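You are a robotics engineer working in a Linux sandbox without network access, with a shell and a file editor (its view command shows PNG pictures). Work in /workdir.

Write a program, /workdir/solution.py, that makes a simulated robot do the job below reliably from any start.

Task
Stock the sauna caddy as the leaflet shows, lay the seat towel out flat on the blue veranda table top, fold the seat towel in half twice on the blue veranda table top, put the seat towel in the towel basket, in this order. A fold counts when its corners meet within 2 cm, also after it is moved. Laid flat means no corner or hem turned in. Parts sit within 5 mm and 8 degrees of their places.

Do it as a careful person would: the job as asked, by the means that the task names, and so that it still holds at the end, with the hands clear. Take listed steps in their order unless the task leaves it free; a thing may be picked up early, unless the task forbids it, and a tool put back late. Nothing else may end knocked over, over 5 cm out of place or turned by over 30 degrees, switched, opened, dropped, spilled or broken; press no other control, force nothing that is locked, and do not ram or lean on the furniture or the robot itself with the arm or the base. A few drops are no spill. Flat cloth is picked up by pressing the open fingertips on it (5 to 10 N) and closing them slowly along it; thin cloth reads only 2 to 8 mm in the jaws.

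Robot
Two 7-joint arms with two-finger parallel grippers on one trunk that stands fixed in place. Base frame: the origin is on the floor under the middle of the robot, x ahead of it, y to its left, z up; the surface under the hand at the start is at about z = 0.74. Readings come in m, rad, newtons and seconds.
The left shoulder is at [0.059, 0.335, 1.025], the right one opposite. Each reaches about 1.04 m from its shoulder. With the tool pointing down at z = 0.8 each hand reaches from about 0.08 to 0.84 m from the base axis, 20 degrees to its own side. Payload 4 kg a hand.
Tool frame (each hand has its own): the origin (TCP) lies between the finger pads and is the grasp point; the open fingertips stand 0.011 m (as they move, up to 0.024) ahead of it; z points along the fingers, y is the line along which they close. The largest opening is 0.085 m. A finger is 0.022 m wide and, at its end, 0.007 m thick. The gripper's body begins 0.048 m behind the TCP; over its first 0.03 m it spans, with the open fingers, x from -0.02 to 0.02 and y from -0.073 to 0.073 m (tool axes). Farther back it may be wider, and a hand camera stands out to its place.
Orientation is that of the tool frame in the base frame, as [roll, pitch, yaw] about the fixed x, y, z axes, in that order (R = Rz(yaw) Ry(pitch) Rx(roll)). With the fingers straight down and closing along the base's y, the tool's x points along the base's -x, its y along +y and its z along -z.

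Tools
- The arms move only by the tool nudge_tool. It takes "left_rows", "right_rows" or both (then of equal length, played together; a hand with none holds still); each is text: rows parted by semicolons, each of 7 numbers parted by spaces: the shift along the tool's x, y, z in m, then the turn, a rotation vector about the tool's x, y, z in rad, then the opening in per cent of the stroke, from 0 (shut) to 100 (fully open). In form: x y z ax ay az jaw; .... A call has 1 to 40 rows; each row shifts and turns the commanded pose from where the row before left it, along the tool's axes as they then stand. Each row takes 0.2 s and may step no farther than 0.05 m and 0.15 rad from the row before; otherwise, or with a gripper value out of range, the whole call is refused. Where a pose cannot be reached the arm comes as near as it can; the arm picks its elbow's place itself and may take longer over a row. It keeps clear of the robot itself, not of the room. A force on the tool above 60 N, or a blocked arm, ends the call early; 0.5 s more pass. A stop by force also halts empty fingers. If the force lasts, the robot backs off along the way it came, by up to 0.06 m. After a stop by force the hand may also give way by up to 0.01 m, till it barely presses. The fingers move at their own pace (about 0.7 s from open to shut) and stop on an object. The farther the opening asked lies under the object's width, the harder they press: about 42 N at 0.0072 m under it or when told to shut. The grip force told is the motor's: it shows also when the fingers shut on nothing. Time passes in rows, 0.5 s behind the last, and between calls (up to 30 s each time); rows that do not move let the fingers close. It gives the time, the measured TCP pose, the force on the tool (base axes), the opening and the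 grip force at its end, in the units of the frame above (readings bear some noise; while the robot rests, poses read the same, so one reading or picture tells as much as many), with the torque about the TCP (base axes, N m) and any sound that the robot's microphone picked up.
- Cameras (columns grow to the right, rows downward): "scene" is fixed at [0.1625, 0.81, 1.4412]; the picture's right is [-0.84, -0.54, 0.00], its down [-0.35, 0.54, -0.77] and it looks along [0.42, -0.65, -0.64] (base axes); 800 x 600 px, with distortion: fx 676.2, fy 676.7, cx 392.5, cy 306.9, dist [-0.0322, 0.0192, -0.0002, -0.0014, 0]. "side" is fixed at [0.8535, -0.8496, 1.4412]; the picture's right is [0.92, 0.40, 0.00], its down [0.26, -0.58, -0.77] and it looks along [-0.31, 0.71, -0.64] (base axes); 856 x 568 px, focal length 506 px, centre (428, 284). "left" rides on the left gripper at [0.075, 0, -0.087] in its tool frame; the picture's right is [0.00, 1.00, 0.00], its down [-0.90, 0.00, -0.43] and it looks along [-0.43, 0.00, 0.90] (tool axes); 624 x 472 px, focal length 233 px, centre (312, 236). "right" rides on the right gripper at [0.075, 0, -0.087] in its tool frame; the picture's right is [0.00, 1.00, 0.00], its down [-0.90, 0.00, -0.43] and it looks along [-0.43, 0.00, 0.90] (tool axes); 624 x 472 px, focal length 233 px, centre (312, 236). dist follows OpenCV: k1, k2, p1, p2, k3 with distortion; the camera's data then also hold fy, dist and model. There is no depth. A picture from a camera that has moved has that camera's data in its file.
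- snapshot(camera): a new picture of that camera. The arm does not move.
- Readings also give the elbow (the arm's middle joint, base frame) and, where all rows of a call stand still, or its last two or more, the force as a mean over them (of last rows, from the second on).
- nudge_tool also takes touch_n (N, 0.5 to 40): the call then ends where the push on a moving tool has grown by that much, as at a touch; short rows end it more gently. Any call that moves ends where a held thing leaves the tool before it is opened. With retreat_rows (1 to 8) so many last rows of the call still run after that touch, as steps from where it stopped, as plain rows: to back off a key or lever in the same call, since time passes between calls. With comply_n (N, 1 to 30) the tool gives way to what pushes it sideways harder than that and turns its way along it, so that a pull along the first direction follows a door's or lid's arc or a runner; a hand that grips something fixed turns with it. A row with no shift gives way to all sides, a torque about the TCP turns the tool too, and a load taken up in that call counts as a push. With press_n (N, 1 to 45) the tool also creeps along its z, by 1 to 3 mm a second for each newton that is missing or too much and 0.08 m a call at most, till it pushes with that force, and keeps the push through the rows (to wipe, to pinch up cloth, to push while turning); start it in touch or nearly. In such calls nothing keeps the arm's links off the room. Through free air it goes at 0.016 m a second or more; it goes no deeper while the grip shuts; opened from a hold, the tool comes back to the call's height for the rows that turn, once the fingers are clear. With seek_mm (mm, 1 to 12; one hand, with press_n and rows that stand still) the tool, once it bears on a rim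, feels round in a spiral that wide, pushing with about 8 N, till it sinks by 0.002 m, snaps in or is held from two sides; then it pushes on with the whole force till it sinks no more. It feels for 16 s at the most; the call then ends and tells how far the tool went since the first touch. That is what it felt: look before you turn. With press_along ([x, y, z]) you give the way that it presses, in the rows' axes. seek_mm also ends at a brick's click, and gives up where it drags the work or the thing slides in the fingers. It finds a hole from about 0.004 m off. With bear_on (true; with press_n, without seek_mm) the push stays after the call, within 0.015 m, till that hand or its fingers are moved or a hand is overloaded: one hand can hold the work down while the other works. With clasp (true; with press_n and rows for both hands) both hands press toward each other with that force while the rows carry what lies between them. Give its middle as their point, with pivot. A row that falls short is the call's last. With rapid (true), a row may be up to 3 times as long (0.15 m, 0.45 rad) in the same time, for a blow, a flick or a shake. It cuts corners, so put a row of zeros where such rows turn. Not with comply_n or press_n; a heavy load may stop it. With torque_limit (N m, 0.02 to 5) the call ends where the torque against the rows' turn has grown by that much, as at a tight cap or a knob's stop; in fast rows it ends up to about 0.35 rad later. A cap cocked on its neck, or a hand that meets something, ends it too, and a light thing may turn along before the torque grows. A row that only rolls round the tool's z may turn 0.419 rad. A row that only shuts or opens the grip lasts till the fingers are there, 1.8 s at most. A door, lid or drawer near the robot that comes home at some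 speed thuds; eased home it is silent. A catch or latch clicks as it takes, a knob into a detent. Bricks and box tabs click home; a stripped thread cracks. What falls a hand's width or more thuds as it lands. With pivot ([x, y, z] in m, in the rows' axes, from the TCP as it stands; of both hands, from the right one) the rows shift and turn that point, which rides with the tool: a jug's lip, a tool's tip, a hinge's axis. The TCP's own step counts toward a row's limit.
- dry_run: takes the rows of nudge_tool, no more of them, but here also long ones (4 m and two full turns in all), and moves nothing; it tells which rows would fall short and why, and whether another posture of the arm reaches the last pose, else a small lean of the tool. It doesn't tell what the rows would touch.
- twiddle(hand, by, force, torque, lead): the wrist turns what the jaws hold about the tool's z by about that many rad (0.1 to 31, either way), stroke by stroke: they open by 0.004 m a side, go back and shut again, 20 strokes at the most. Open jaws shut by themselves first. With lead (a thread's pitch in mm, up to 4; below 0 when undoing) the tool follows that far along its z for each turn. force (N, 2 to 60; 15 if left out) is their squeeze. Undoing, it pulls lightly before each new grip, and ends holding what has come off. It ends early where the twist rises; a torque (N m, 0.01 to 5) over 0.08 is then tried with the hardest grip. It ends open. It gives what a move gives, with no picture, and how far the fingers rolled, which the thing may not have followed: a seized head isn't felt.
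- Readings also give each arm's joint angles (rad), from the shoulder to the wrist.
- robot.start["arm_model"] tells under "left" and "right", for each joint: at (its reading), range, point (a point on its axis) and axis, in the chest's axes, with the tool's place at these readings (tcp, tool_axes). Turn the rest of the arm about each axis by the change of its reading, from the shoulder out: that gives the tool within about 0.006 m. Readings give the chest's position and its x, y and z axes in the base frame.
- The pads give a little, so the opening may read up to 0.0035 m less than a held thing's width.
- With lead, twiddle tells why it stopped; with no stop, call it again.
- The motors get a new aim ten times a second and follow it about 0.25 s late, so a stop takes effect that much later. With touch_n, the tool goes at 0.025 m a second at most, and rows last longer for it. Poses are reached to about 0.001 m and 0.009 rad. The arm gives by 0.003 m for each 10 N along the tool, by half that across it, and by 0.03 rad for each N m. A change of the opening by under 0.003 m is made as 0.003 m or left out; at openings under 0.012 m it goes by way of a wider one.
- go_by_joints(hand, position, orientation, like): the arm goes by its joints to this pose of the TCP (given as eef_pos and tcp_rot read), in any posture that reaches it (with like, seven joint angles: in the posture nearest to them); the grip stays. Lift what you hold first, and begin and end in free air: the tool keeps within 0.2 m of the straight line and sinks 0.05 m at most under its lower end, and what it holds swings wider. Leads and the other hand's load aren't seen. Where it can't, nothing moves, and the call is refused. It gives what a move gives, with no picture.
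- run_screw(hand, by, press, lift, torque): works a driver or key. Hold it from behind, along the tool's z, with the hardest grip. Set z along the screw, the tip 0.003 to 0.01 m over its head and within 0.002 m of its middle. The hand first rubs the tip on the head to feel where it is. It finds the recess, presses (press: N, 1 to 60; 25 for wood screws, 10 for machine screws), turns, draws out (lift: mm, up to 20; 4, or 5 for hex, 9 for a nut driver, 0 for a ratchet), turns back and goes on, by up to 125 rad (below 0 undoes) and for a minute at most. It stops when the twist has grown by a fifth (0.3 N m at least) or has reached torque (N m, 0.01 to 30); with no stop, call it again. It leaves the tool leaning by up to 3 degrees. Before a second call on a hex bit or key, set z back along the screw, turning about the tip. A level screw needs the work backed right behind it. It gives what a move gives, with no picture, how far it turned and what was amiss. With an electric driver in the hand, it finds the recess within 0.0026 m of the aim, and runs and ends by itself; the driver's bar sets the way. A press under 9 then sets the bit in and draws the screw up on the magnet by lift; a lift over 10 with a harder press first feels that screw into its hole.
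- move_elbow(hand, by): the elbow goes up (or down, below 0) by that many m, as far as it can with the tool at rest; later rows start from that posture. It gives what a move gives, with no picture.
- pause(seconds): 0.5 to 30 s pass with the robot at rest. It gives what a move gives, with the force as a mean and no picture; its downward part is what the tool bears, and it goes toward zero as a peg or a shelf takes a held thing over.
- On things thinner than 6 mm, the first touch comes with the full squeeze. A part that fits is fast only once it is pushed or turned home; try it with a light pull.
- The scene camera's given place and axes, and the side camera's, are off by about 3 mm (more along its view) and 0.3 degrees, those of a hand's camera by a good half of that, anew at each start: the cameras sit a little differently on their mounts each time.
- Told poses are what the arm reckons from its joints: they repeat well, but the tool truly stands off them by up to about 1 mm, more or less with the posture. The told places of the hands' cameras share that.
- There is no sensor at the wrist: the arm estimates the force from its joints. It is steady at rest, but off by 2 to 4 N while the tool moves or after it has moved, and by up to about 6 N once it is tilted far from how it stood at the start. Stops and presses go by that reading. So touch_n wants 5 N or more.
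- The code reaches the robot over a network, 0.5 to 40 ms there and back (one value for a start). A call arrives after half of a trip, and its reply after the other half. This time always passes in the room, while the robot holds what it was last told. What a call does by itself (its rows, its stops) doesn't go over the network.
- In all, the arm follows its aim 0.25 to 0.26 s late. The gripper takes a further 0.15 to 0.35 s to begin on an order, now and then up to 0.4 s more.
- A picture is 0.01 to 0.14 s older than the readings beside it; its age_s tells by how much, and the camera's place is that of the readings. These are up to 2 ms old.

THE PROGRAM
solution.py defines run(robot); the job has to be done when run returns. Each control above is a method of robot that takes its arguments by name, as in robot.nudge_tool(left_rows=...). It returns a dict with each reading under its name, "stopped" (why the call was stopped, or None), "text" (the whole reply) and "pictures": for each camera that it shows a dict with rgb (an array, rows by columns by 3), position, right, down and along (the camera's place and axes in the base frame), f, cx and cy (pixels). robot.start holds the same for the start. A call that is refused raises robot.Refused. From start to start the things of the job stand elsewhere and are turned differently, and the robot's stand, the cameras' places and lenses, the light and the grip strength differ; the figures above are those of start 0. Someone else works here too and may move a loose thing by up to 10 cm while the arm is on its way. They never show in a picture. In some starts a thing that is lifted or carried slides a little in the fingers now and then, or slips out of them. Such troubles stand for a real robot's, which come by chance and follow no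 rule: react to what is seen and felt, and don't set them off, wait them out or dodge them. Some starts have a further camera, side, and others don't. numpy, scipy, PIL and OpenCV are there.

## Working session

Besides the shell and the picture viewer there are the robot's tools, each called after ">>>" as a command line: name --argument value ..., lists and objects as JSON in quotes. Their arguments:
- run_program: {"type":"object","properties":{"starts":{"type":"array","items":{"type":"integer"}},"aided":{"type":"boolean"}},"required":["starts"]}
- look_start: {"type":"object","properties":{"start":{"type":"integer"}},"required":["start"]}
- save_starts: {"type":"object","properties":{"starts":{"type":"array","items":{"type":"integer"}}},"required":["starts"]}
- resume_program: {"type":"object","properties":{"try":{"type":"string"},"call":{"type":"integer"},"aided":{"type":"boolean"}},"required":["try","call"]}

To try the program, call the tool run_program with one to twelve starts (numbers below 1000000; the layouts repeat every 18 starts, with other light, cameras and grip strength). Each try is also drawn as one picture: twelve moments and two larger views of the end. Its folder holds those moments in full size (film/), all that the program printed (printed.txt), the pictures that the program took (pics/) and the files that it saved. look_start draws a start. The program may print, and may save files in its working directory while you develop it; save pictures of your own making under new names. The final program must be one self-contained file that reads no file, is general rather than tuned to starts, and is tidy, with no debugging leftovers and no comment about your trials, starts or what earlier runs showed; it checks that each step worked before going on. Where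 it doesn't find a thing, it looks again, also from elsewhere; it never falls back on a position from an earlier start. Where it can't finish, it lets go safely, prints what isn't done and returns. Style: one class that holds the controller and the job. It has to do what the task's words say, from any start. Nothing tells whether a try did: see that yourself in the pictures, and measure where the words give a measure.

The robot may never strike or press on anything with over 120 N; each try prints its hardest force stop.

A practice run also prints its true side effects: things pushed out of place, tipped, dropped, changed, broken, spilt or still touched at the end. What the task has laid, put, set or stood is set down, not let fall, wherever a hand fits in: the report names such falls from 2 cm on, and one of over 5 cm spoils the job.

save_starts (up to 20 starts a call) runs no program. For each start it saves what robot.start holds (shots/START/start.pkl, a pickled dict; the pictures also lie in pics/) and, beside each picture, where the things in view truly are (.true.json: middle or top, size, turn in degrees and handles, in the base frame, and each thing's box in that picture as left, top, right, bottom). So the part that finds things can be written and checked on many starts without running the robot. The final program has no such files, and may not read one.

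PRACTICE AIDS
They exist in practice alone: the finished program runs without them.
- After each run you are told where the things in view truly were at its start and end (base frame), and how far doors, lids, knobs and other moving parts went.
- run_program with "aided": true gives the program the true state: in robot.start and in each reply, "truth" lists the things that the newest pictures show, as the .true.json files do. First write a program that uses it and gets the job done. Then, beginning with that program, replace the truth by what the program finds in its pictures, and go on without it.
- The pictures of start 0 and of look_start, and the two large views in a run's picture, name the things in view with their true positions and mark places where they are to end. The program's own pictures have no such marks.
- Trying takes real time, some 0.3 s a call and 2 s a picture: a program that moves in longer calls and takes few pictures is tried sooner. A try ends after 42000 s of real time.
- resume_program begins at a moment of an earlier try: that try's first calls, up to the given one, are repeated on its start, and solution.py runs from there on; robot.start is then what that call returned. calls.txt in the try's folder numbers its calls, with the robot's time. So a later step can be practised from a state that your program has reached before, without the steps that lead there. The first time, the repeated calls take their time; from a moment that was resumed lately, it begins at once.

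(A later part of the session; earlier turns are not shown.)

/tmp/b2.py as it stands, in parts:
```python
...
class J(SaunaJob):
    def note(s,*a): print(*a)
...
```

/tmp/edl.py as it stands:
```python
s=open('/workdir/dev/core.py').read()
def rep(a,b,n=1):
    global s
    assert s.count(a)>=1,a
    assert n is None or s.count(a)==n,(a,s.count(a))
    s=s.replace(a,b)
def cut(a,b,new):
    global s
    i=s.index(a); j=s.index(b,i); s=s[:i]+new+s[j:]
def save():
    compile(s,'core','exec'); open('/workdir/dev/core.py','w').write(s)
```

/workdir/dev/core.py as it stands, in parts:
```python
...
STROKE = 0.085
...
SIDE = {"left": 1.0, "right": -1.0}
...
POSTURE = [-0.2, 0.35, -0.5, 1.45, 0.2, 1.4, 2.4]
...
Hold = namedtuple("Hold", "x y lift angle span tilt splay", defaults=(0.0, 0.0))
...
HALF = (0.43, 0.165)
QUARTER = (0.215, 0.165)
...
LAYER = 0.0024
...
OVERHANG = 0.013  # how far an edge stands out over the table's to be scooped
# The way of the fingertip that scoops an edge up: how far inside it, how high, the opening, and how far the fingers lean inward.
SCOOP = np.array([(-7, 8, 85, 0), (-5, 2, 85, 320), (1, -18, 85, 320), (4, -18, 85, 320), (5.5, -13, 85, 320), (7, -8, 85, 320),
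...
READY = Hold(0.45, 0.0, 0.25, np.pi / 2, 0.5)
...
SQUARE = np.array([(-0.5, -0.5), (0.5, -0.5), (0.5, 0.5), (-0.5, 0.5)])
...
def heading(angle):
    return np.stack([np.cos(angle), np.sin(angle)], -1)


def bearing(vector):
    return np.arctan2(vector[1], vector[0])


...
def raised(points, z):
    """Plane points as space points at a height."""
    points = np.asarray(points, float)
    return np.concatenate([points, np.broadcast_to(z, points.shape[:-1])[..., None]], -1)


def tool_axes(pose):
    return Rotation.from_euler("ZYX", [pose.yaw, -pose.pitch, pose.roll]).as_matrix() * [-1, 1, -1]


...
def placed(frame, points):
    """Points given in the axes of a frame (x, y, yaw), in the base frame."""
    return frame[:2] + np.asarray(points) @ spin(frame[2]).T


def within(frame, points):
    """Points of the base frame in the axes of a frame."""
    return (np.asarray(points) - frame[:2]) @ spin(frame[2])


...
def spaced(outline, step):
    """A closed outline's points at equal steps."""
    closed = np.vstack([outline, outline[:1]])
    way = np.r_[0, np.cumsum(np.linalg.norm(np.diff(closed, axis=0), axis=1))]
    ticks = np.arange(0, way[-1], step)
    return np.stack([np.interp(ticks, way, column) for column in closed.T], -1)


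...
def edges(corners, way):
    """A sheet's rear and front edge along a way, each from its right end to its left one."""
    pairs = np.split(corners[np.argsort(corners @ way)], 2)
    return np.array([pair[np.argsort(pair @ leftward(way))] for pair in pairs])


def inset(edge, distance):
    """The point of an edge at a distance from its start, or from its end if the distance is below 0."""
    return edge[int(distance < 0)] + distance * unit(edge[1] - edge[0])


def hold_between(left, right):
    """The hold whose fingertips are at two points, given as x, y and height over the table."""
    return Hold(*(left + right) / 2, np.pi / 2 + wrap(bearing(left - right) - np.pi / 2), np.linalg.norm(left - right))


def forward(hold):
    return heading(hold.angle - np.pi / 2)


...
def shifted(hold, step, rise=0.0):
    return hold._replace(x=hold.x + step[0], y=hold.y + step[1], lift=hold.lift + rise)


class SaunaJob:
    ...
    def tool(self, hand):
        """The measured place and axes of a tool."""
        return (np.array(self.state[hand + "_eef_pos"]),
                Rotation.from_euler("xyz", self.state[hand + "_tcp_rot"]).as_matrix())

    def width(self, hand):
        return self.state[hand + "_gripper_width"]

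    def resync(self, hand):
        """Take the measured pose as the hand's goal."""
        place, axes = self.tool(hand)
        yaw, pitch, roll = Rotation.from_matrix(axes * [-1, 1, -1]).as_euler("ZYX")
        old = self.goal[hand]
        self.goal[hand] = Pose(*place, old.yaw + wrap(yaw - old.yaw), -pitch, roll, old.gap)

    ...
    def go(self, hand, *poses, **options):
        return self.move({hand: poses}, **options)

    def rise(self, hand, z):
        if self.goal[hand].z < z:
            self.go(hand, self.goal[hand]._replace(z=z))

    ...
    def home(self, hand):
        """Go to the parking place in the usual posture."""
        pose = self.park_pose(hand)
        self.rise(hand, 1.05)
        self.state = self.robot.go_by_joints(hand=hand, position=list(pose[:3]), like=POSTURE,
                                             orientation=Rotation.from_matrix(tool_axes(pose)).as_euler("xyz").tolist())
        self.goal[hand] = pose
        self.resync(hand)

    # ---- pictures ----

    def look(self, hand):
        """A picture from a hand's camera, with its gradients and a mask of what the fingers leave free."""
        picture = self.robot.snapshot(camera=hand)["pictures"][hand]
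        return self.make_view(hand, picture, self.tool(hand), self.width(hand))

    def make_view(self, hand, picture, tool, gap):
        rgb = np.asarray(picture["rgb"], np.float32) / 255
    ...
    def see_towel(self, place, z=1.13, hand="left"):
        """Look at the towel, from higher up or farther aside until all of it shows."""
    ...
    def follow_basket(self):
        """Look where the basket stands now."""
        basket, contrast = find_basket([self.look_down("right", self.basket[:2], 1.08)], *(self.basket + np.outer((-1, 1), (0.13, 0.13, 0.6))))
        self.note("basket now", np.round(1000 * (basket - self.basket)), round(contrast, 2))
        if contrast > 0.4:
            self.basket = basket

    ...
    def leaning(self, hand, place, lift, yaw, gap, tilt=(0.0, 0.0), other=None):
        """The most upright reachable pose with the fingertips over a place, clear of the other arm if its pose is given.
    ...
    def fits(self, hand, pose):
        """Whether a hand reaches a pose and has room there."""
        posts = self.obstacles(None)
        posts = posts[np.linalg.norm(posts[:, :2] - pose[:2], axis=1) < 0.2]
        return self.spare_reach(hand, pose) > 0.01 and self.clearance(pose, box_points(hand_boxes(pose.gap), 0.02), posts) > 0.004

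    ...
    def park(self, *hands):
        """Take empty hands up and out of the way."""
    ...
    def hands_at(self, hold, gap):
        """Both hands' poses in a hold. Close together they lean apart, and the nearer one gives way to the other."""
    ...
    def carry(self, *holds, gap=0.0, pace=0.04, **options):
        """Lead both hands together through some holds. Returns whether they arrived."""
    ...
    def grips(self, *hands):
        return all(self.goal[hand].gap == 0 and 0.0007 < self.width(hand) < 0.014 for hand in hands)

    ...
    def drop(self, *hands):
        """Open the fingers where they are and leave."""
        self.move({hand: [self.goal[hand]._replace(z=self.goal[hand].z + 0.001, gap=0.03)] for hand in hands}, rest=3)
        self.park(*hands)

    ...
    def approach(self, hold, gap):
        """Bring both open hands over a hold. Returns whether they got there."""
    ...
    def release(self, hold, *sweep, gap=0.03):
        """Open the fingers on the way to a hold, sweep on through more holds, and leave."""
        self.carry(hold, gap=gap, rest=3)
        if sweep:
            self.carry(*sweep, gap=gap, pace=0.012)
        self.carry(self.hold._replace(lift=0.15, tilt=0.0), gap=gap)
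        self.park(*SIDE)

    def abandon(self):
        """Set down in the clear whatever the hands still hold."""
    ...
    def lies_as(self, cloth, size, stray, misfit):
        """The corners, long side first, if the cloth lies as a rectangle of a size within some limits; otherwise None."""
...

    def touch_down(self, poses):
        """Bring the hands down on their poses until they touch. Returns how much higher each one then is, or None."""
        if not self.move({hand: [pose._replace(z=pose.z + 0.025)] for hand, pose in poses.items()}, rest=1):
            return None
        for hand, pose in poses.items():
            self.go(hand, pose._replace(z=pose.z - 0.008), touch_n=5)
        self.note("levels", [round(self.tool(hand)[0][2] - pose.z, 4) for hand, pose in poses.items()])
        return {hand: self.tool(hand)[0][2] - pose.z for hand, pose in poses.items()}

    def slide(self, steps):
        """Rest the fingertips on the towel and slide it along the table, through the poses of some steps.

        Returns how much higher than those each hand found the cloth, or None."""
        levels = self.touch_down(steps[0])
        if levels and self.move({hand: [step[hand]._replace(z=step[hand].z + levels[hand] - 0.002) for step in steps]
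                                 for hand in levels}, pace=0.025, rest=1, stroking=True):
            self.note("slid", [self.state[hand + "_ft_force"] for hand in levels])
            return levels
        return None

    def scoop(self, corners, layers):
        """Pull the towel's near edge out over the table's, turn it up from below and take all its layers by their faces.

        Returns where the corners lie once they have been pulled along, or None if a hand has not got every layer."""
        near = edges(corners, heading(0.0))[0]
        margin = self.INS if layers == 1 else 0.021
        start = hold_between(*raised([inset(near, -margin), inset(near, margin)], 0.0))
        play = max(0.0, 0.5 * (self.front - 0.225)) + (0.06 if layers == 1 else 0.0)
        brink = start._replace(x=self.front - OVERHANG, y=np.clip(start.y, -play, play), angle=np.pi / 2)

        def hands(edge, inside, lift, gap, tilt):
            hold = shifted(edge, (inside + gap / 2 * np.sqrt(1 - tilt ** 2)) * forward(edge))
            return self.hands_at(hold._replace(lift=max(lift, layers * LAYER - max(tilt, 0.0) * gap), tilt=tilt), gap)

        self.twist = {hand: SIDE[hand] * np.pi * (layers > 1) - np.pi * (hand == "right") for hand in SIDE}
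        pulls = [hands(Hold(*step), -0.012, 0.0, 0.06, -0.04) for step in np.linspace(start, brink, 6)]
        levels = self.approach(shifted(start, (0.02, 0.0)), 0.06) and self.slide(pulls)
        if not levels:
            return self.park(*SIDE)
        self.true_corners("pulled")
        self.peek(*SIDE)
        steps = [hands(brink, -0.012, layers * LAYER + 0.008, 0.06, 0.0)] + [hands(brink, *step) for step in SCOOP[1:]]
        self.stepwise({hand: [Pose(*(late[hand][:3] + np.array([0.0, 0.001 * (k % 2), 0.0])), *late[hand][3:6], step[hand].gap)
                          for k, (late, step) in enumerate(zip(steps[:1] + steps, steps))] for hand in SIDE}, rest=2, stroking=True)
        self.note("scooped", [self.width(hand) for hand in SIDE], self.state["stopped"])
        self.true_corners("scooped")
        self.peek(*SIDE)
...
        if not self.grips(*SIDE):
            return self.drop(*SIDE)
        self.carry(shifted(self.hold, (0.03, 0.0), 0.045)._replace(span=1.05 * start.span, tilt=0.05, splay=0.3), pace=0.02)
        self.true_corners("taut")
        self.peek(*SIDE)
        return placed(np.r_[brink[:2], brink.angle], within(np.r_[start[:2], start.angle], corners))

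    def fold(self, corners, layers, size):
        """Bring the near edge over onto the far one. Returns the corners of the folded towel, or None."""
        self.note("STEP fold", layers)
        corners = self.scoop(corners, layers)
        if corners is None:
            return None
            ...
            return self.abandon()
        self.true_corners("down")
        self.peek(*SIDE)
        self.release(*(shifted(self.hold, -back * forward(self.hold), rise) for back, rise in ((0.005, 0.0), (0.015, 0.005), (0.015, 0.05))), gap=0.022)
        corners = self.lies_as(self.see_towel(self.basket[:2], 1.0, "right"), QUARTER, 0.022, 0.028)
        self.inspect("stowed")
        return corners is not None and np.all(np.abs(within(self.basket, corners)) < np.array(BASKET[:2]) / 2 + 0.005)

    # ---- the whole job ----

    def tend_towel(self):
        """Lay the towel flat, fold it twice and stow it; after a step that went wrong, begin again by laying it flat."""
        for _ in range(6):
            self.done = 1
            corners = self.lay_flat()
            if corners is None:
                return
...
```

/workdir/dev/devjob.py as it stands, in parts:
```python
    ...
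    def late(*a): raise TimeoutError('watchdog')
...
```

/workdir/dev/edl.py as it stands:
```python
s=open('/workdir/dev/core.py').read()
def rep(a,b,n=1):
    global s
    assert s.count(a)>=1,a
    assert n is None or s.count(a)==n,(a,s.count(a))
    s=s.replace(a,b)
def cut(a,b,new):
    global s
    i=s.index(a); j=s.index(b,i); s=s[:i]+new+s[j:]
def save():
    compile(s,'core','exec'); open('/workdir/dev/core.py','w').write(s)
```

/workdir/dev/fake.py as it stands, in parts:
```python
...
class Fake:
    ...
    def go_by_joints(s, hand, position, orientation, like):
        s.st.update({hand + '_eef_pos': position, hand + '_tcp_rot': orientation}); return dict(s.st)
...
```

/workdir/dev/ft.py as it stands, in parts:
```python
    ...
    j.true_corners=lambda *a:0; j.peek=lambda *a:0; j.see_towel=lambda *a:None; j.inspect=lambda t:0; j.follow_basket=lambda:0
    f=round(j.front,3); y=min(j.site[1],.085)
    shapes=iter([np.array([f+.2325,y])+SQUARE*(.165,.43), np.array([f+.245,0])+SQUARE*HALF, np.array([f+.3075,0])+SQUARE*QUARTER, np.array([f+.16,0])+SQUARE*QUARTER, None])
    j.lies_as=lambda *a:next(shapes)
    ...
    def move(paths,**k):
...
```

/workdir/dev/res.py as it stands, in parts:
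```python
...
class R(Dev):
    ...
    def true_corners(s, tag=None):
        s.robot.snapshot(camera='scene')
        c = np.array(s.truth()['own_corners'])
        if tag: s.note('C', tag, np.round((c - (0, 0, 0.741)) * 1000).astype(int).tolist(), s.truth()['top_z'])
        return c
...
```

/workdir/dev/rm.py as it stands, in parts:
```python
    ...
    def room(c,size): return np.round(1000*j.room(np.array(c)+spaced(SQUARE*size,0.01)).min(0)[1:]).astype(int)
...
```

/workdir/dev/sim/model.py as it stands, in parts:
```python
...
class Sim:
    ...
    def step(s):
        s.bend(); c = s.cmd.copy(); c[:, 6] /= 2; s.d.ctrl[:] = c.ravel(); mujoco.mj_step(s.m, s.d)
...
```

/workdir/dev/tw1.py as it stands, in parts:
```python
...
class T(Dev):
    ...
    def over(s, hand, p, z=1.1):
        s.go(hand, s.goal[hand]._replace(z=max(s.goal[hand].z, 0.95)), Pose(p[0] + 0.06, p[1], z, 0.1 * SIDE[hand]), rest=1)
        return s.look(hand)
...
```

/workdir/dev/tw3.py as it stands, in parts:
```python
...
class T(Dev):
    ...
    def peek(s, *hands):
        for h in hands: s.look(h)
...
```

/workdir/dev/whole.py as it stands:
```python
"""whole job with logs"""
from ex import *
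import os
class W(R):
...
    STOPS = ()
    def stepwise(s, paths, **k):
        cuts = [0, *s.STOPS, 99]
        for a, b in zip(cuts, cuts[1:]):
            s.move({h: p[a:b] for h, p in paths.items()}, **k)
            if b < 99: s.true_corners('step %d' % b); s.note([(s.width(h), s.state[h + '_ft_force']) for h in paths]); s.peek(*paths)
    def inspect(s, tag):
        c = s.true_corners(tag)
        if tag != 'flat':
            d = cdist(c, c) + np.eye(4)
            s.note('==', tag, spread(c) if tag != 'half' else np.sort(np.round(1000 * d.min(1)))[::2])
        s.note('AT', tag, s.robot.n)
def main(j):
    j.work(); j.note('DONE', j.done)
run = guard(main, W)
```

```bash
cd /workdir/dev; cat > e1.py <<'E'
from edl import *
cut("    def scoop(", "    # ---- the whole job", '''    def scoop(self, corners, layers):
        """Pull the towel's near edge out over the table's, lift it from below and take all its layers by their faces.

        Returns where the corners lay once they had been pulled along, or None if a hand has not got every layer."""
        near, margin = edges(corners, heading(0.0))[0], 0.03 if layers == 1 else 0.021
        start = hold_between(*raised([inset(near, -margin), inset(near, margin)], 0.0))
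        play = 0.06 + max(0.0, 0.5 * (self.front - NEAREST))
        brink = start._replace(x=self.front - OVERHANG, y=np.clip(start.y, -play, play), angle=np.pi / 2)

        def hands(edge, inside, lift, gap, tilt):
            hold = shifted(edge, (inside + gap / 2 * np.sqrt(1 - tilt ** 2)) * forward(edge))
            return self.hands_at(hold._replace(lift=max(lift, layers * LAYER - max(tilt, 0.0) * gap), tilt=tilt), gap)

        self.twist = {"left": 0.0, "right": -np.pi} if layers == 1 else {"left": np.pi, "right": -2 * np.pi}
        pulls = [hands(Hold(*step), -0.012, 0.0, 0.06, -0.04) for step in np.linspace(start, brink, 6)]
        if not (self.approach(shifted(start, (0.02, 0.0)), 0.06) and self.slide(pulls)):
            return self.park(*SIDE)
        steps = [hands(brink, *step) for step in SCOOP]
        lacking = list(SIDE)
        for again in range(3):
            if again:
                self.move({hand: [hands(brink, *step)[hand] for step in UNSCOOP] for hand in lacking}, rest=1, stroking=True)
            self.move({hand: [late[hand]._replace(gap=step[hand].gap) for late, step in zip(steps, steps[1:])] for hand in lacking},
                      rest=2, stroking=True)
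            self.note("scooped", [self.width(hand) for hand in SIDE], self.state["stopped"])
            self.true_corners("scooped")
            self.peek(*SIDE)
            lacking = [hand for hand in SIDE if not self.grips(hand) or self.width(hand) < SQUEEZED[layers]]
            if not lacking:
                self.hold = shifted(brink, (SCOOP[-1, 0], 0.0), SCOOP[-1, 1])._replace(tilt=SCOOP[-1, 3])
                return placed(np.r_[brink[:2], brink.angle], within(np.r_[start[:2], start.angle], corners))
        return self.drop(*SIDE)

    def fold(self, corners, layers, size):
        """Bring the near edge, drawn taut, over onto the far one. Returns the corners of the folded towel, or None."""
        self.note("STEP fold", layers)
        corners = self.scoop(corners, layers)
        if corners is None:
            return None
        far = hold_between(*raised(edges(corners, heading(0.0))[1, ::-1], 0.009 + layers * LAYER))
        for lean in (1.0, 0.75, 0.5, 0.25, 0.0):
            end = shifted(far, -LIP * forward(far))._replace(span=1.05 * self.hold.span, tilt=-0.55 * lean, splay=0.15 + 0.15 * lean)
            off = [shifted(end, ahead * forward(far), rise) for ahead, rise in ((0.007, 0.0), (0.025, 0.0), (0.028, 0.03))]
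            if all(self.fits(hand, pose) for hand, pose in self.hands_at(off[1], 0.022).items()):
                break
        start, flap = np.array(self.hold._replace(span=end.span, splay=0.3)), (end.x - self.hold.x) / 2
        swing = [Hold(*(start + end + before * (start - end)) / 2)._replace(lift=end.lift + high * flap, tilt=tilt * end.tilt)
                 for before, high, tilt in SWING]
        if not (self.carry(*swing[:-2], pace=0.03) and self.carry(*swing[-2:], pace=0.015, rest=1)):
            return self.abandon()
        held = self.grips(*SIDE)
        self.note("lean", lean, [self.width(hand) for hand in SIDE])
        self.true_corners("down")
        self.peek(*SIDE)
        self.release(*off, gap=0.022)
        cloth = self.see_towel(np.array([end.x - flap / 2, end.y]), 1.05)
        self.inspect("half" if layers == 1 else "quarter")
        return self.lies_as(cloth, size, 0.02, 0.024) if held else None

    def fold_once(self, corners):
        return self.fold(corners, 1, HALF)

    def fold_again(self, corners):
        """Turn the halved towel so that an end faces the robot, and fold that end over."""
        middle = edges(corners, heading(0.0)).mean(0)
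        start = hold_between(*raised([inset(middle, -0.07), inset(middle, 0.07)], LAYER))
        spots = np.array([(self.front + HALF[0] / 2 + 0.012, share * 0.6 * (self.front - NEAREST)) for share in (0, -0.5, 0.5, -1, 1)])
        spare = self.room(spots[:, None] + spaced(SQUARE * HALF, 0.02))[..., 1:] - (0.07, 0.15, 0.05)
        turned = start._replace(x=spots[0, 0], angle=np.pi)
        holds = [Hold(*step) for step in np.linspace(start, turned, 12)]
        holds.append(turned._replace(y=spots[np.minimum(spare.min((1, 2)), 0).argmax(), 1]))
        self.note("STEP turn", holds[-1].y)
        if self.approach(start, STROKE) and self.slide([self.hands_at(hold, STROKE) for hold in holds]):
            self.hold = holds[-1]
            self.carry(self.hold._replace(lift=0.1), READY, gap=STROKE)
        self.park(*SIDE)
        corners = self.lies_as(self.see_towel(np.array(holds[-1][:2]) - (0.04, 0.0)), HALF, 0.035, 0.035)
        self.inspect("half")
        return None if corners is None else self.fold(squared(corners, 1, HALF), 2, QUARTER)

    def spin_to(self, start, end, turn):
        """Slide the twice folded towel by its middle to a place, turning it on the way. Returns its corners, or None."""
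        path = [self.leaning("right", start + share * (end - start), 2 * LAYER, share ** 2 * turn - max(turn, 0) - 0.3, STROKE)
                for share in np.linspace(0, 1, 8)]
        if self.go("right", path[0]._replace(z=path[0].z + 0.1)):
            self.slide([{"right": pose} for pose in path])
        self.rise("right", 0.88)
        cloth = self.see_towel(end, 1.0, "right")
        self.inspect("moved")
        return self.lies_as(cloth, QUARTER, 0.022, 0.028)

    def stow(self, corners):
        """Take the folded towel by the end where its corners meet and lay it in the basket. Returns whether it lies there."""
        self.note("STEP stow")
        self.park(*SIDE)
        self.follow_basket()
        near, far = edges(corners, heading(0.0))[:, 1]
        corners = self.spin_to(corners.mean(0), np.array([self.front + 0.15, 0.0]), -np.pi - bearing(far - near))
        if corners is None or self.scoop(squared(corners, 0, QUARTER), 4) is None:
            return False
        length, grip = QUARTER[0] - LIP, self.hold
        rises = [shifted(grip, (ahead * length, 0.0), high * length) for ahead, high in ((0.05, 0.15), (0.25, 0.5), (0.6, 0.9), (0.8, 1.3))]
        holds = [Hold(*placed(self.basket, (QUARTER[0] / 2 + 0.008 - gone * length, 0.0)), 0.018 + high * length,
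                      self.basket[2] + np.pi / 2, grip.span, tilt) for gone, high, tilt in DESCENT]
        if not (self.carry(*rises, holds[0], pace=0.025, rest=3) and self.grips(*SIDE)):
            return self.abandon()
        self.true_corners("hung")
        self.peek(*SIDE)
        if not self.carry(*holds[1:], pace=0.02, rest=1):
            return self.abandon()
        self.true_corners("down")
        self.peek(*SIDE)
        self.release(*(shifted(self.hold, -back * forward(self.hold), rise) for back, rise in ((0.005, 0.0), (0.015, 0.005), (0.015, 0.05))),
                     gap=0.022)
        corners = self.lies_as(self.see_towel(self.basket[:2], 1.0, "right"), QUARTER, 0.022, 0.028)
        self.inspect("stowed")
        return True

''')
rep("def hold_between(", '''def squared(corners, side, size):
    """A folded sheet's corners as its open side (0 right, 1 left) tells them; the creases stand too high to be measured."""
    near, far = edges(corners, heading(0.0))[:, side]
    return placed(np.r_[near, bearing(far - near)], (SQUARE + (0.5, 0.5 - side)) * size)


def hold_between(''')
cut("# The way of the fingertip", "READY =", '''NEAREST = 0.225  # where the table's edge is so near that the hands can only scoop side by side straight ahead
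SQUEEZED = {1: 0.0007, 2: 0.0019, 4: 0.0033}  # the least that the jaws read on so many layers
# The ways of the fingertip that scoops an edge up and lets it go: how far inside, how high, the opening, and the lean inward.
SCOOP = np.array([(-12, 14, 60, 0), (-5, 2, 85, 320), (1, -18, 85, 320), (4, -18, 85, 320), (5.5, -13, 85, 320), (7, -8, 85, 320),
                  (8.5, -3, 85, 320), (10, 2, 85, 320), (12, 6, 78, 320), (14, 9, 71, 310), (16, 11, 64, 300),
                  *np.linspace((18, 12, 57, 280), (30, 12, 15, 160), 7), (32, 12, 0, 150), (34, 12, 0, 150), (34, 12, 0, 150)]) / 1000
UNSCOOP = np.array([(20, 12, 30, 150), (5, 12, 30, 150), (-10, 12, 30, 150), (-12, 14, 60, 0)]) / 1000
# The ways of a held edge, in lengths of the cloth that hangs from it. A swing: how far before the crease, how high, and
# what share of their last lean the fingers have. A descent: how far from where it hung, how high, and the fingers' lean.
SWING = ((0.8, 0.33, -0.1), (0.61, 0.57, -0.1), (0.35, 0.76, -0.05), (0.1, 0.86, 0.0), (-0.1, 0.87, 0.1), (-0.35, 0.78, 0.3),
         (-0.6, 0.6, 0.55), (-0.82, 0.37, 0.75), (-0.97, 0.13, 1.0), (-1.0, 0.0, 1.0))
DESCENT = ((0, 1.3, 0), (0, 1.0, 0), (0.15, 0.92, 0), (0.45, 0.73, 0.1), (0.75, 0.44, 0.2), (0.95, 0.13, 0.35), (1.04, 0, 0.35))
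''')
cut("    def touch_down(", "    def scoop(", '''    def slide(self, steps):
        """Rest the fingertips on the towel and slide it along through the hands' poses in some steps. Returns whether they arrived."""
        if not self.move({hand: [pose._replace(z=pose.z + 0.02)] for hand, pose in steps[0].items()}, rest=1):
            return False
        paths = {}
        for hand, pose in steps[0].items():
            self.go(hand, pose._replace(z=pose.z - 0.01), touch_n=5)
            level = self.tool(hand)[0][2] - pose.z - 0.002
            self.note("level", hand, round(level + 0.002, 4))
            paths[hand] = [step[hand]._replace(z=step[hand].z + level) for step in steps]
        return self.move(paths, pace=0.025, rest=1, stroking=True)

''')
rep('''        steps = [hands(brink, *step) for step in SCOOP]
''', '''        self.true_corners("pulled")
        self.peek(*SIDE)
        steps = [hands(brink, *step) for step in SCOOP]
''')
cut("        self.state = self.robot.go_by_joints(", "    # ---- pictures", '''        try:
            self.state = self.robot.go_by_joints(hand=hand, position=list(pose[:3]), like=POSTURE,
                                                 orientation=Rotation.from_matrix(tool_axes(pose)).as_euler("xyz").tolist())
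        except self.robot.Refused:
            self.go(hand, pose)
        else:
            self.goal[hand] = pose
            self.resync(hand)

''')
save()
E
python3 e1.py; sed -i 's/np.array(\[f+.245,0\])/np.array([f+.227,Y])/; s/np.array(\[f+.3075,0\])/np.array([f+.3075,Y])/; s/y=min(j.site\[1\],.085)/y=min(j.site[1],.085); Y=-.6*(f-.225)*(j.leaflet[1]<.35)/' ft.py; cat all.txt | xargs -n 9 -P 2 python3 ft.py
```

```text
113_start63 0.331 [ 147  319   12 -489    0] [  27  136   12 -560   33] [  27  170   12 -568    3]
093_start46 0.271 [  99  207    6 -626   23] [  27  155   12 -510    9] [  27  173   13 -531    2]
113_start65 0.274 [ 117  230    7 -626   38] [  24  151   12 -341   -1] [  27  173   12 -832    2]
093_start48 0.226 [ 100  186    9 -626   10] [  23  177   12 -479    7] [  23  176   12 -533    2]
113_start67 0.277 [ 117  231   10 -626   19] [  24  149   12 -423    5] [  27  173   12 -524    4]
113_start68 0.274 [  99  207    4 -626   23] [  27  154   12 -505   20] [  27  173   12 -596    2]
093_start51 0.373 [ 166  370   12 -485   27] [  27  117   12 -421   -7] [  27  170   12 -785    2]
093_start52 0.226 [  96  181   10 -626   23] [  23  177   12 -341   -5] [  23  176   12 -548    2]
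113_start54 0.373 [ 166  370   12 -485   23] [  27  116    3 -638   21] [  27  170   12 -793    2]
113_start55 0.322 [ 133  276   12 -571   26] [  25  122   12 -552   20] [  27  170   12 -851   -2]
113_start56 0.223 [  96  180    9 -626   27] [  23  178   12 -341   -1] [  23  176   12 -686    2]
113_start57 0.274 [  99  207    4 -626   14] [  27  154   12 -505   40] [  27  173   12 -369    3]
113_start58 0.274 [ 113  225    9 -626   44] [  27  154   12 -505   29] [  27  173   12 -655    3]
113_start59 0.322 [ 141  300   12 -574   10] [  25  122   12 -552    9] [  27  170   12 -488   10]
093_start42 0.226 [  95  181    6 -626   25] [  23  177   12 -479    9] [  23  176   12 -615    2]
093_start43 0.226 [  99  179    9 -626   17] [  23  177   12 -356    6] [  23  176   13 -594    2]
113_start62 0.277 [ 117  236   12 -626   20] [  24  149   12 -341   -6] [  27  173   12 -706    3]
```

```bash
cd /workdir; cat solution.py; cat dev/whole.py; cat dev/j2.py; cat dev/variants.txt; wc -l dev/core.py; nproc; free -g
```

```text
import sys; sys.path.insert(0, '/workdir/dev')
from j2 import run
"""whole job with logs"""
from ex import *
import os
class W(R):
    LIMIT = 3600; INS = 0.03; PIN0 = 0.05; SPLAY = 0.3; LOW = 0.009
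    STOPS = ()
    def stepwise(s, paths, **k):
        cuts = [0, *s.STOPS, 99]
        for a, b in zip(cuts, cuts[1:]):
            s.move({h: p[a:b] for h, p in paths.items()}, **k)
            if b < 99: s.true_corners('step %d' % b); s.note([(s.width(h), s.state[h + '_ft_force']) for h in paths]); s.peek(*paths)
    def inspect(s, tag):
        c = s.true_corners(tag)
        if tag != 'flat':
            d = cdist(c, c) + np.eye(4)
            s.note('==', tag, spread(c) if tag != 'half' else np.sort(np.round(1000 * d.min(1)))[::2])
        s.note('AT', tag, s.robot.n)
def main(j):
    j.work(); j.note('DONE', j.done)
run = guard(main, W)
"""steps from a resumed state"""
from whole import *
def main(j):
    k = counter(); v = VARIANTS[k % len(VARIANTS)]
    j.restore(v['FROM']); j.__dict__.update(v); j.note('VAR', v); corners = None
    for step in v['DO'].split():
        if corners is None and step != 'flat':
            j.park(*SIDE); cloth = j.see_towel(j.site)
            corners = j.lies_as(cloth, dict(again=HALF, stow=QUARTER).get(step, TOWEL), 0.06, 0.06)
        if step in ('flip', 'far', 'near', 'side'): j.spread(cloth, 0, step); corners = None
        if step == 'smooth': j.smooth(cloth, corners, 0.0); corners = None
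        if step == 'look': corners = None
        if step in ('flat', 'once', 'again'):
            corners = j.lay_flat() if step == 'flat' else getattr(j, 'fold_' + step)(corners)
            if corners is None: return
        if step == 'stow': j.note('STOWED', j.stow(corners))
VARIANTS = eval(open('/workdir/dev/variants.txt').read())
run = guard(main, W)
[dict(FROM='113_start58', DO='once again')]
1654 dev/core.py
2
               total        used        free      shared  buff/cache   available
Mem:               3           0           3           0           0           3
Swap:              0           0           0
```

```bash
cd /workdir; grep -n "^def \|^class \|^    def " dev/core.py
```

```text
107:def spin(angle):
113:def heading(angle):
117:def bearing(vector):
121:def wrap(angle):
125:def unit(vectors):
129:def raised(points, z):
135:def tool_axes(pose):
139:def row_text(start, poses):
148:def tip_reach(gap):
153:def hand_boxes(gap):
165:def box_points(boxes, spacing):
174:def radius(part):
178:def height(part):
182:def project(view, points):
188:def on_plane(view, pixels, z):
194:def sample(image, pixels):
203:def plane_grid(low, high, cell):
208:def remounted(view, mount):
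215:def image_normals(view, points, tangents):
222:def caddy_edges():
237:def placed(frame, points):
242:def within(frame, points):
247:def part_contour(part, foot, axis, eye):
277:def likeness(view, colour):
279:    def density(name):
288:def part_skin(part):
299:def colour_match(views, part, feet):
315:def ring_match(views, part, grid, cell):
333:def peaks(image, count, spacing):
340:def edge_support(view, points, tangents, shifts):
352:def locate_part(views, part, foot, span):
363:def rim(corners, count):
373:def fit_outline(views, shade, corners, low, high):
395:def find_leaflet(views):
401:def find_basket(views, low=(0.3, -0.65, -0.8), high=(0.8, -0.1, 0.8)):
406:def warmth(view, grid, z=TABLE + 0.003):
413:def table_front(view):
423:def map_cloth(view, grid, clear):
444:def spaced(outline, step):
452:def vertices(outline, play):
457:def leftward(vector):
461:def red_along(cloth, line, depths):
468:def leg(cloth, point, reach):
474:def bluntness(cloth, point, reaches):
480:def find_hems(cloth):
502:def find_corners(cloth):
514:def find_tip(cloth, direction):
521:def fit_sheet(cloth):
540:def edges(corners, way):
546:def inset(edge, distance):
551:def squared(corners, side, size):
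557:def hold_between(left, right):
562:def forward(hold):
566:def wrist(pose):
570:def forearm(hand, pose):
579:def shifted(hold, step, rise=0.0):
583:class SaunaJob:
586:    def __init__(self, robot):
609:    def tool(self, hand):
614:    def width(self, hand):
617:    def resync(self, hand):
624:    def move(self, paths, pace=0.045, rest=0, stroking=False, **options):
656:    def go(self, hand, *poses, **options):
659:    def rise(self, hand, z):
663:    def set_gap(self, hand, gap, rest=1):
669:    def wrist_yaw(self, hand, place, yaw):
675:    def spare_reach(self, hand, pose):
682:    def park_pose(self, hand):
685:    def home(self, hand):
700:    def look(self, hand):
705:    def make_view(self, hand, picture, tool, gap):
723:    def spot_caddy(self, view):
749:    def caddy_hits(self, view, frame, reach):
764:    def fit_caddy(self, views, frame, reaches=(5, 2.5, 1.5), calibrate=False):
788:    def find_caddy(self, view):
795:    def calibrate(self, views):
809:    def obstacles(self, spared):
822:    def clearance(self, pose, cloud, posts):
828:    def plan_grip(self, part, foot, pitches, play):
848:    def survey(self, turn):
859:    def find_parts(self, views):
882:    def take_stock(self, turn):
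899:    def holds(self, part):
902:    def pick(self, part):
926:    def check_caddy(self):
934:    def seat(self, part, pose):
947:    def let_go(self, part):
951:    def stock(self, part):
976:    def stock_caddy(self):
992:    def room(self, points):
1001:    def look_down(self, hand, place, z):
1012:    def find_site(self):
1030:    def map_towel(self, view):
1037:    def see_towel(self, place, z=1.13, hand="left"):
1051:    def follow_basket(self):
1060:    def leaning(self, hand, place, lift, yaw, gap, tilt=(0.0, 0.0), other=None):
1080:    def nearest_yaw(self, hand, place, way):
1085:    def fits(self, hand, pose):
1091:    def apart(self, *poses):
1096:    def park(self, *hands):
1109:    def make_way_for(self, hand):
1114:    def hands_at(self, hold, gap):
1125:    def carry(self, *holds, gap=0.0, pace=0.04, **options):
1135:    def fingertips(self, hand):
1140:    def measure_hold(self):
1144:    def grips(self, *hands):
1147:    def pinch(self, poses, drift=(0.0, 0.0), most=STROKE):
1172:    def drop(self, *hands):
1177:    def pinch_tip(self, hand, tip, inward):
1190:    def choose_twist(self, holds, gap):
1207:    def plan_lay(self, grip, gap, end, way, length, sweep):
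1226:    def approach(self, hold, gap):
1235:    def pinch_pair(self, hold, gap, most=0.009):
1244:    def lay(self, plan, gap):
1258:    def release(self, hold, *sweep, gap=0.03):
1266:    def abandon(self):
1283:    def draw_out(self, hand):
1303:    def stretch(self):
1317:    def open_heap(self, cloth, turn):
1344:    def lay_by_hem(self, cloth, hem, kind):
1369:    def stroke(self, hand, tip, way, floor):
1383:    def iron(self, tips, floor=0.0):
1409:    def smooth(self, cloth, corners, least):
1420:    def lies_as(self, cloth, size, stray, misfit):
1431:    def choose_lay(self, cloth, corners):
1445:    def spread(self, cloth, turn, wish):
1461:    def lay_flat(self):
1486:    def slide(self, steps):
1498:    def scoop(self, corners, layers):
1533:    def fold(self, corners, layers, size):
1559:    def fold_once(self, corners):
1562:    def fold_again(self, corners):
1580:    def spin_to(self, start, end, turn):
1591:    def stow(self, corners):
1620:    def tend_towel(self):
1637:    def work(self):
1653:def run(robot):
```

```bash
cd /workdir; sed -n 1,106p dev/core.py; cat dev/ex.py
```

```text
"""Stock the sauna caddy, then spread the seat towel, fold it twice and put it in its basket."""
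import re
from collections import namedtuple
from itertools import product

import cv2
import numpy as np
from scipy.optimize import least_squares
from scipy.spatial.distance import cdist
from scipy.spatial.transform import Rotation

STEPS = ("stock the caddy", "lay the towel flat", "fold it once", "fold it again", "put it in the basket")
TABLE = 0.74
STROKE = 0.085
UP = np.array([0.0, 0.0, 1.0])
SIDE = {"left": 1.0, "right": -1.0}
OTHER = {"left": "right", "right": "left"}
SHOULDER = {"left": np.array([0.06, 0.335, 1.025]), "right": np.array([0.06, -0.335, 1.025])}
UPPER_ARM, FOREARM = 0.421, 0.314
POSTURE = [-0.2, 0.35, -0.5, 1.45, 0.2, 1.4, 2.4]

# A hand's pose. At yaw 0 the fingers close along y and the camera is on the robot's side;
# pitch leans the fingers away from the camera, roll leans them to the left.
Pose = namedtuple("Pose", "x y z yaw pitch roll gap", defaults=(0.0, 0.0, STROKE))

# Where both hands hold the towel: their middle, the fingertips' height over the table, the direction
# from the right hand to the left one, their distance, and how far the fingers lean forward and toward each other.
Hold = namedtuple("Hold", "x y lift angle span tilt splay", defaults=(0.0, 0.0))

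# A round part: its outline as (radius, height) from the foot up, the colour of each stretch of the
# outline and of the top, the height of the fingertips on it, and its hole in the caddy's axes.
Part = namedtuple("Part", "name outline colours tips hole")
CAN = ((0.024, 0), (0.0265, 0.004), (0.0265, 0.083), (0.024, 0.092))
BOTTLE = ((0.017, 0), (0.017, 0.033), (0.017, 0.055), (0.017, 0.063), (0.0105, 0.074), (0.0115, 0.077), (0.0115, 0.09))
POT = ((0.0205, 0), (0.0205, 0.04), (0.021, 0.041), (0.021, 0.052))
SOAP = ((0.022, 0), (0.023, 0.002), (0.023, 0.034), (0.0215, 0.036))
BRUSH = ((0.0225, 0), (0.0225, 0.015), (0.024, 0.017), (0.024, 0.03), (0.011, 0.037), (0.011, 0.052),
         (0.0155, 0.054), (0.0155, 0.062), (0.012, 0.066))
PARTS = (  # in the leaflet's order
    Part("first can", CAN, (None, "red", None, "metal"), 0.05, (-0.035, 0.12)),
    Part("second can", CAN, (None, "red", None, "metal"), 0.05, (0.035, 0.12)),
    Part("green bottle", BOTTLE, ("green", None, "green", "green", None, "black", "black"), 0.036, (0.035, 0.043)),
    Part("brown bottle", BOTTLE, ("brown", None, "brown", "brown", None, "black", "black"), 0.036, (-0.035, 0.043)),
    Part("balm pot", POT, ("white", None, "blue", "blue"), 0.026, (0.035, -0.034)),
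    Part("grey bottle", BOTTLE, ("grey", None, "grey", "grey", None, "black", "black"), 0.036, (-0.035, -0.034)),
    Part("soap", SOAP, (None, "yellow", None, "yellow"), 0.0215, (-0.035, -0.111)),
    Part("brush", BRUSH, (None,) + ("wood",) * 8, 0.0215, (0.035, -0.111)),
)
CADDY_SIZE = (0.144, 0.32)
CADDY_TOP = TABLE + 0.022
CADDY_FLOOR = TABLE + 0.008
HOLE_PLAY = 0.0015
TALLEST = TABLE + 0.1
LEAFLET = (0.181, 0.42, 0.265)  # depth, width and height of the leaning sheet
BASKET = (0.275, 0.225, 0.04)
TABLE_DEPTH = 0.69
CROSSBAR = 0.19  # how far forward the bar reaches on which the arms stand
TOWEL = (0.43, 0.33)
HALF = (0.43, 0.165)
QUARTER = (0.215, 0.165)
STRIPE_PITCH = 0.068
CELL = 0.0015  # the grain of the towel's maps
LEAN = 0.5  # how far the fingers lean forward as they let a pinch go, so that it unfolds outward
LAYER = 0.0024
LIP = 0.021  # how much of a hem stands between the fingers once it is turned up
OVERHANG = 0.013  # how far an edge stands out over the table's to be scooped
NEAREST = 0.225  # where the table's edge is so near that the hands can only scoop side by side straight ahead
SQUEEZED = {1: 0.0007, 2: 0.0019, 4: 0.0033}  # the least that the jaws read on so many layers
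# The ways of the fingertip that scoops an edge up and lets it go: how far inside, how high, the opening, and the lean inward.
SCOOP = np.array([(-12, 14, 60, 0), (-5, 2, 85, 320), (1, -18, 85, 320), (4, -18, 85, 320), (5.5, -13, 85, 320), (7, -8, 85, 320),
                  (8.5, -3, 85, 320), (10, 2, 85, 320), (12, 6, 78, 320), (14, 9, 71, 310), (16, 11, 64, 300),
                  *np.linspace((18, 12, 57, 280), (30, 12, 15, 160), 7), (32, 12, 0, 150), (34, 12, 0, 150), (34, 12, 0, 150)]) / 1000
UNSCOOP = np.array([(20, 12, 30, 150), (5, 12, 30, 150), (-10, 12, 30, 150), (-12, 14, 60, 0)]) / 1000
# The ways of a held edge, in lengths of the cloth that hangs from it. A swing: how far before the crease, how high, and
# what share of their last lean the fingers have. A descent: how far from where it hung, how high, and the fingers' lean.
SWING = ((0.8, 0.33, -0.1), (0.61, 0.57, -0.1), (0.35, 0.76, -0.05), (0.1, 0.86, 0.0), (-0.1, 0.87, 0.1), (-0.35, 0.78, 0.3),
         (-0.6, 0.6, 0.55), (-0.82, 0.37, 0.75), (-0.97, 0.13, 1.0), (-1.0, 0.0, 1.0))
DESCENT = ((0, 1.3, 0), (0, 1.0, 0), (0.15, 0.92, 0), (0.45, 0.73, 0.1), (0.75, 0.44, 0.2), (0.95, 0.13, 0.35), (1.04, 0, 0.35))
READY = Hold(0.45, 0.0, 0.25, np.pi / 2, 0.5)
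PIN = 0.072  # how far inside a tip the cloth is pinned for ironing
SKIM = 0.004  # how far over the cloth the ironing finger passes
FLAT = 0.01  # how much a flat towel's outline may lack at a corner
PATIENCE = 1500  # seconds after which the towel is not opened anew
SQUARE = np.array([(-0.5, -0.5), (0.5, -0.5), (0.5, 0.5), (-0.5, 0.5)])

# Cloth as seen from above: its outline (counter-clockwise) and area, a map of its red stripes with the
# place of that map's first cell, and whether the picture's border cuts it.
Cloth = namedtuple("Cloth", "outline area origin red cut")

# A hem as a polyline with the cloth on its left, the length of cloth that hangs from it, and how whole it looks.
Hem = namedtuple("Hem", "line drop merit")

# The holds of a lay: where the cloth is taken, lifted, drawn down, and left.
Lay = namedtuple("Lay", "grip up down off")

# Colours as the middle and the spread of log(red / green), log(blue / green) and log(brightness).
COLOURS = {
    "table": ((-0.42, 0.26, -0.7), (0.14, 0.09, 0.6)), "black": ((0.06, -0.03, -1.45), (0.14, 0.12, 0.4)),
    "blue": ((-0.42, 0.41, -0.22), (0.15, 0.09, 0.25)), "brown": ((0.37, -0.28, -1.2), (0.14, 0.2, 0.4)),
    "green": ((-0.53, -0.42, -1.1), (0.16, 0.18, 0.45)), "grey": ((-0.02, 0.03, -0.8), (0.09, 0.08, 0.35)),
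    "metal": ((0.32, -0.3, -0.55), (0.18, 0.24, 0.35)), "red": ((1.1, 0.27, -0.7), (0.35, 0.16, 0.4)),
    "white": ((0.02, -0.03, -0.45), (0.08, 0.08, 0.45)), "wood": ((0.33, -0.5, -0.3), (0.08, 0.11, 0.4)),
    "yellow": ((0.07, -0.52, -0.2), (0.09, 0.2, 0.3)),
}


from res import *
def counter():
    import fcntl
    with open('/workdir/dev/count.txt', 'r+') as f:
        fcntl.flock(f, fcntl.LOCK_EX); k = int(f.read()); f.seek(0); f.truncate(); f.write(str(k + 1)); f.flush()
    return k
def squeeze(j, poses, final, depth=0.0035, drift=(0.0, 0.0), touch=True):
    """press and close to a final gap"""
    closing = {}
    for hand, pose in poses.items():
        if touch: j.go(hand, pose._replace(z=pose.z - 0.008), touch_n=6)
        level = j.tool(hand)[0][2] - depth if touch else pose.z
        gaps = np.linspace(pose.gap, final, 2 + int((pose.gap - final) / 0.0055))
        sag = np.array([tip_reach(g) for g in gaps]); levels = level + 0.85 * np.r_[0, sag[:-1] - sag[0]]
        shut = np.r_[0, pose.gap - gaps[:-1]]
        closing[hand] = [pose._replace(x=pose.x + 0.001 * (k % 2) + drift[0] * d, y=pose.y + drift[1] * d, z=z, gap=gap) for k, (z, gap, d) in enumerate(zip(levels, gaps, shut))]
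    j.move(closing, rest=3)
    j.note('squeeze', round(final, 3), [(j.width(h), j.state[h + '_ft_force'][2]) for h in poses])
    return {h: p[-1] for h, p in closing.items()}
def ease(j, last, top=0.02):
    j.move({h: [p._replace(z=p.z + rise) for rise in np.geomspace(0.0015, top, 9)] for h, p in last.items()}, rest=1)
    j.note('eased', [j.width(h) for h in last])
def pressed(j, poses, final, force=7, drift=0.0):
    """touch, then close under a steady push"""
    for hand, pose in poses.items(): j.go(hand, pose._replace(z=pose.z - 0.008), touch_n=6)
    gap = next(iter(poses.values())).gap
    gaps = np.r_[np.linspace(gap, final, 2 + int((gap - final) / 0.007)), final, final]
    j.state = j.robot.nudge_tool(**{h + '_rows': '; '.join(f'{0.001 * (-1) ** k} 0 0 0 0 0 {100 * g / STROKE:.1f}' for k, g in enumerate(gaps)) for h in poses}, press_n=force)
    j.note('pressed', final, [(j.width(h), j.state[h + '_ft_force'][2]) for h in poses])
    for h in poses: j.resync(h); j.goal[h] = j.goal[h]._replace(gap=final)
    return {h: j.goal[h] for h in poses}
def leaned(j, hold, gap, lean):
    """hands at a hold, leaning toward -y about the fingertips"""
    out = {}
    for h, p in j.hands_at(hold, gap).items():
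        q = p._replace(roll=lean * np.sign(np.cos(p.yaw))); shift = tip_reach(gap) * (tool_axes(p)[:, 2] - tool_axes(q)[:, 2])
        out[h] = Pose(*(q[:3] + shift + (gap / 2 + 0.007) * abs(np.sin(lean)) * UP), *q[3:])
    return out
def along(j, steps, **k):
    P = [leaned(j, *s) for s in steps]; j.hold = steps[-1][0]
    return j.move({h: [p[h] for p in P] for h in SIDE}, **k)
def tilted_at(j, hold, gap, tilt):
    """hands at a hold with the fingers pointing a little along the horizontal vector tilt (its length is the angle)"""
    out = {}
    for h, p in j.hands_at(hold, gap).items():
        a = np.linalg.norm(tilt); axes = Rotation.from_rotvec(np.cross(-UP, raised(tilt, 0.0))).as_matrix() @ tool_axes(p)
        yaw, pitch, roll = Rotation.from_matrix(axes * [-1, 1, -1]).as_euler('ZYX')
        low = lambda A: np.abs(A[2, :2]) @ (0.011, gap / 2 + 0.007)
        shift = tip_reach(gap) * (tool_axes(p)[:, 2] - axes[:, 2]) + (low(axes) - low(tool_axes(p))) * UP
        out[h] = Pose(*(p[:3] + shift), p.yaw + wrap(yaw - p.yaw), -pitch, roll, gap)
    return out
def path(j, steps, **k):
    P = [tilted_at(j, *s) for s in steps]; j.hold = steps[-1][0]
    return j.move({h: [p[h] for p in P] for h in SIDE}, **k)
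def spread(c):
    return int(1000 * cdist(c, c).max())
def quarter(j, tag):
    corners = j.lies_as(j.see_towel(j.site, 1.0), np.array(TOWEL) / 2, 0.06, 0.07); j.note('==', tag, spread(j.true_corners(tag))); return corners
def edge_pinch(j, a, b, inward, d, tilt, inset=0.014, beyond=0.012, depth=0.0035):
    """a: right end, b: left end"""
    way = unit(b - a); gap = d + beyond; mid = (d - beyond) / 2 * inward
    grip = hold_between(*raised([b - inset * way + mid, a + inset * way + mid], 0.0))
    j.note('twist', j.choose_twist([grip], gap), j.twist)
    def pinch(poses, press=True):
        tilted = tilted_at(j, grip, gap, tilt * inward)
        j.move({h: [p._replace(z=p.z + 0.02)] for h, p in tilted.items()}); j.peek('right')
        last = squeeze(j, tilted, d / 2, depth, drift=inward / 2); j.peek('right')
        last = squeeze(j, last, 0.0, drift=inward / 2, touch=False); j.true_corners('p2')
        ease(j, last); j.peek(*SIDE)
        return True
    j.pinch = pinch
    j.pinch_pair(grip, gap)
    j.hold = shifted(j.hold, gap / 2 * inward)
def tip_pose(j, hand, place, lift, yaw, gap, tilt):
    """fingertips' middle over place, lowest point at lift, fingers pointing along the horizontal vector tilt"""
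    up = tool_axes(Pose(0, 0, 0, yaw)); axes = Rotation.from_rotvec(np.cross(-UP, raised(np.array(tilt, float), 0.0))).as_matrix() @ up
    y, pitch, roll = Rotation.from_matrix(axes * [-1, 1, -1]).as_euler('ZYX')
    tips = raised(place, TABLE + lift + np.abs(axes[2, :2]) @ (0.011, gap / 2 + 0.007))
    return Pose(*(tips - tip_reach(gap) * axes[:, 2]), yaw + wrap(y - yaw), -pitch, roll, gap)
def sides(j):
    c = j.lies_as(j.see_towel(j.site, 1.05), (TOWEL[1], TOWEL[0] / 2), 0.03, 0.04); j.true_corners('half')
    return [sorted(side, key=lambda p: p[0]) for side in np.split(c[np.argsort(c[:, 1])], 2)]
def line(ends, depth, lift, inset=0.016):
    way = unit(ends[1] - ends[0]); off = depth * leftward(way)
    return hold_between(*raised([ends[0] + inset * way + off, ends[1] - inset * way + off], lift))
```

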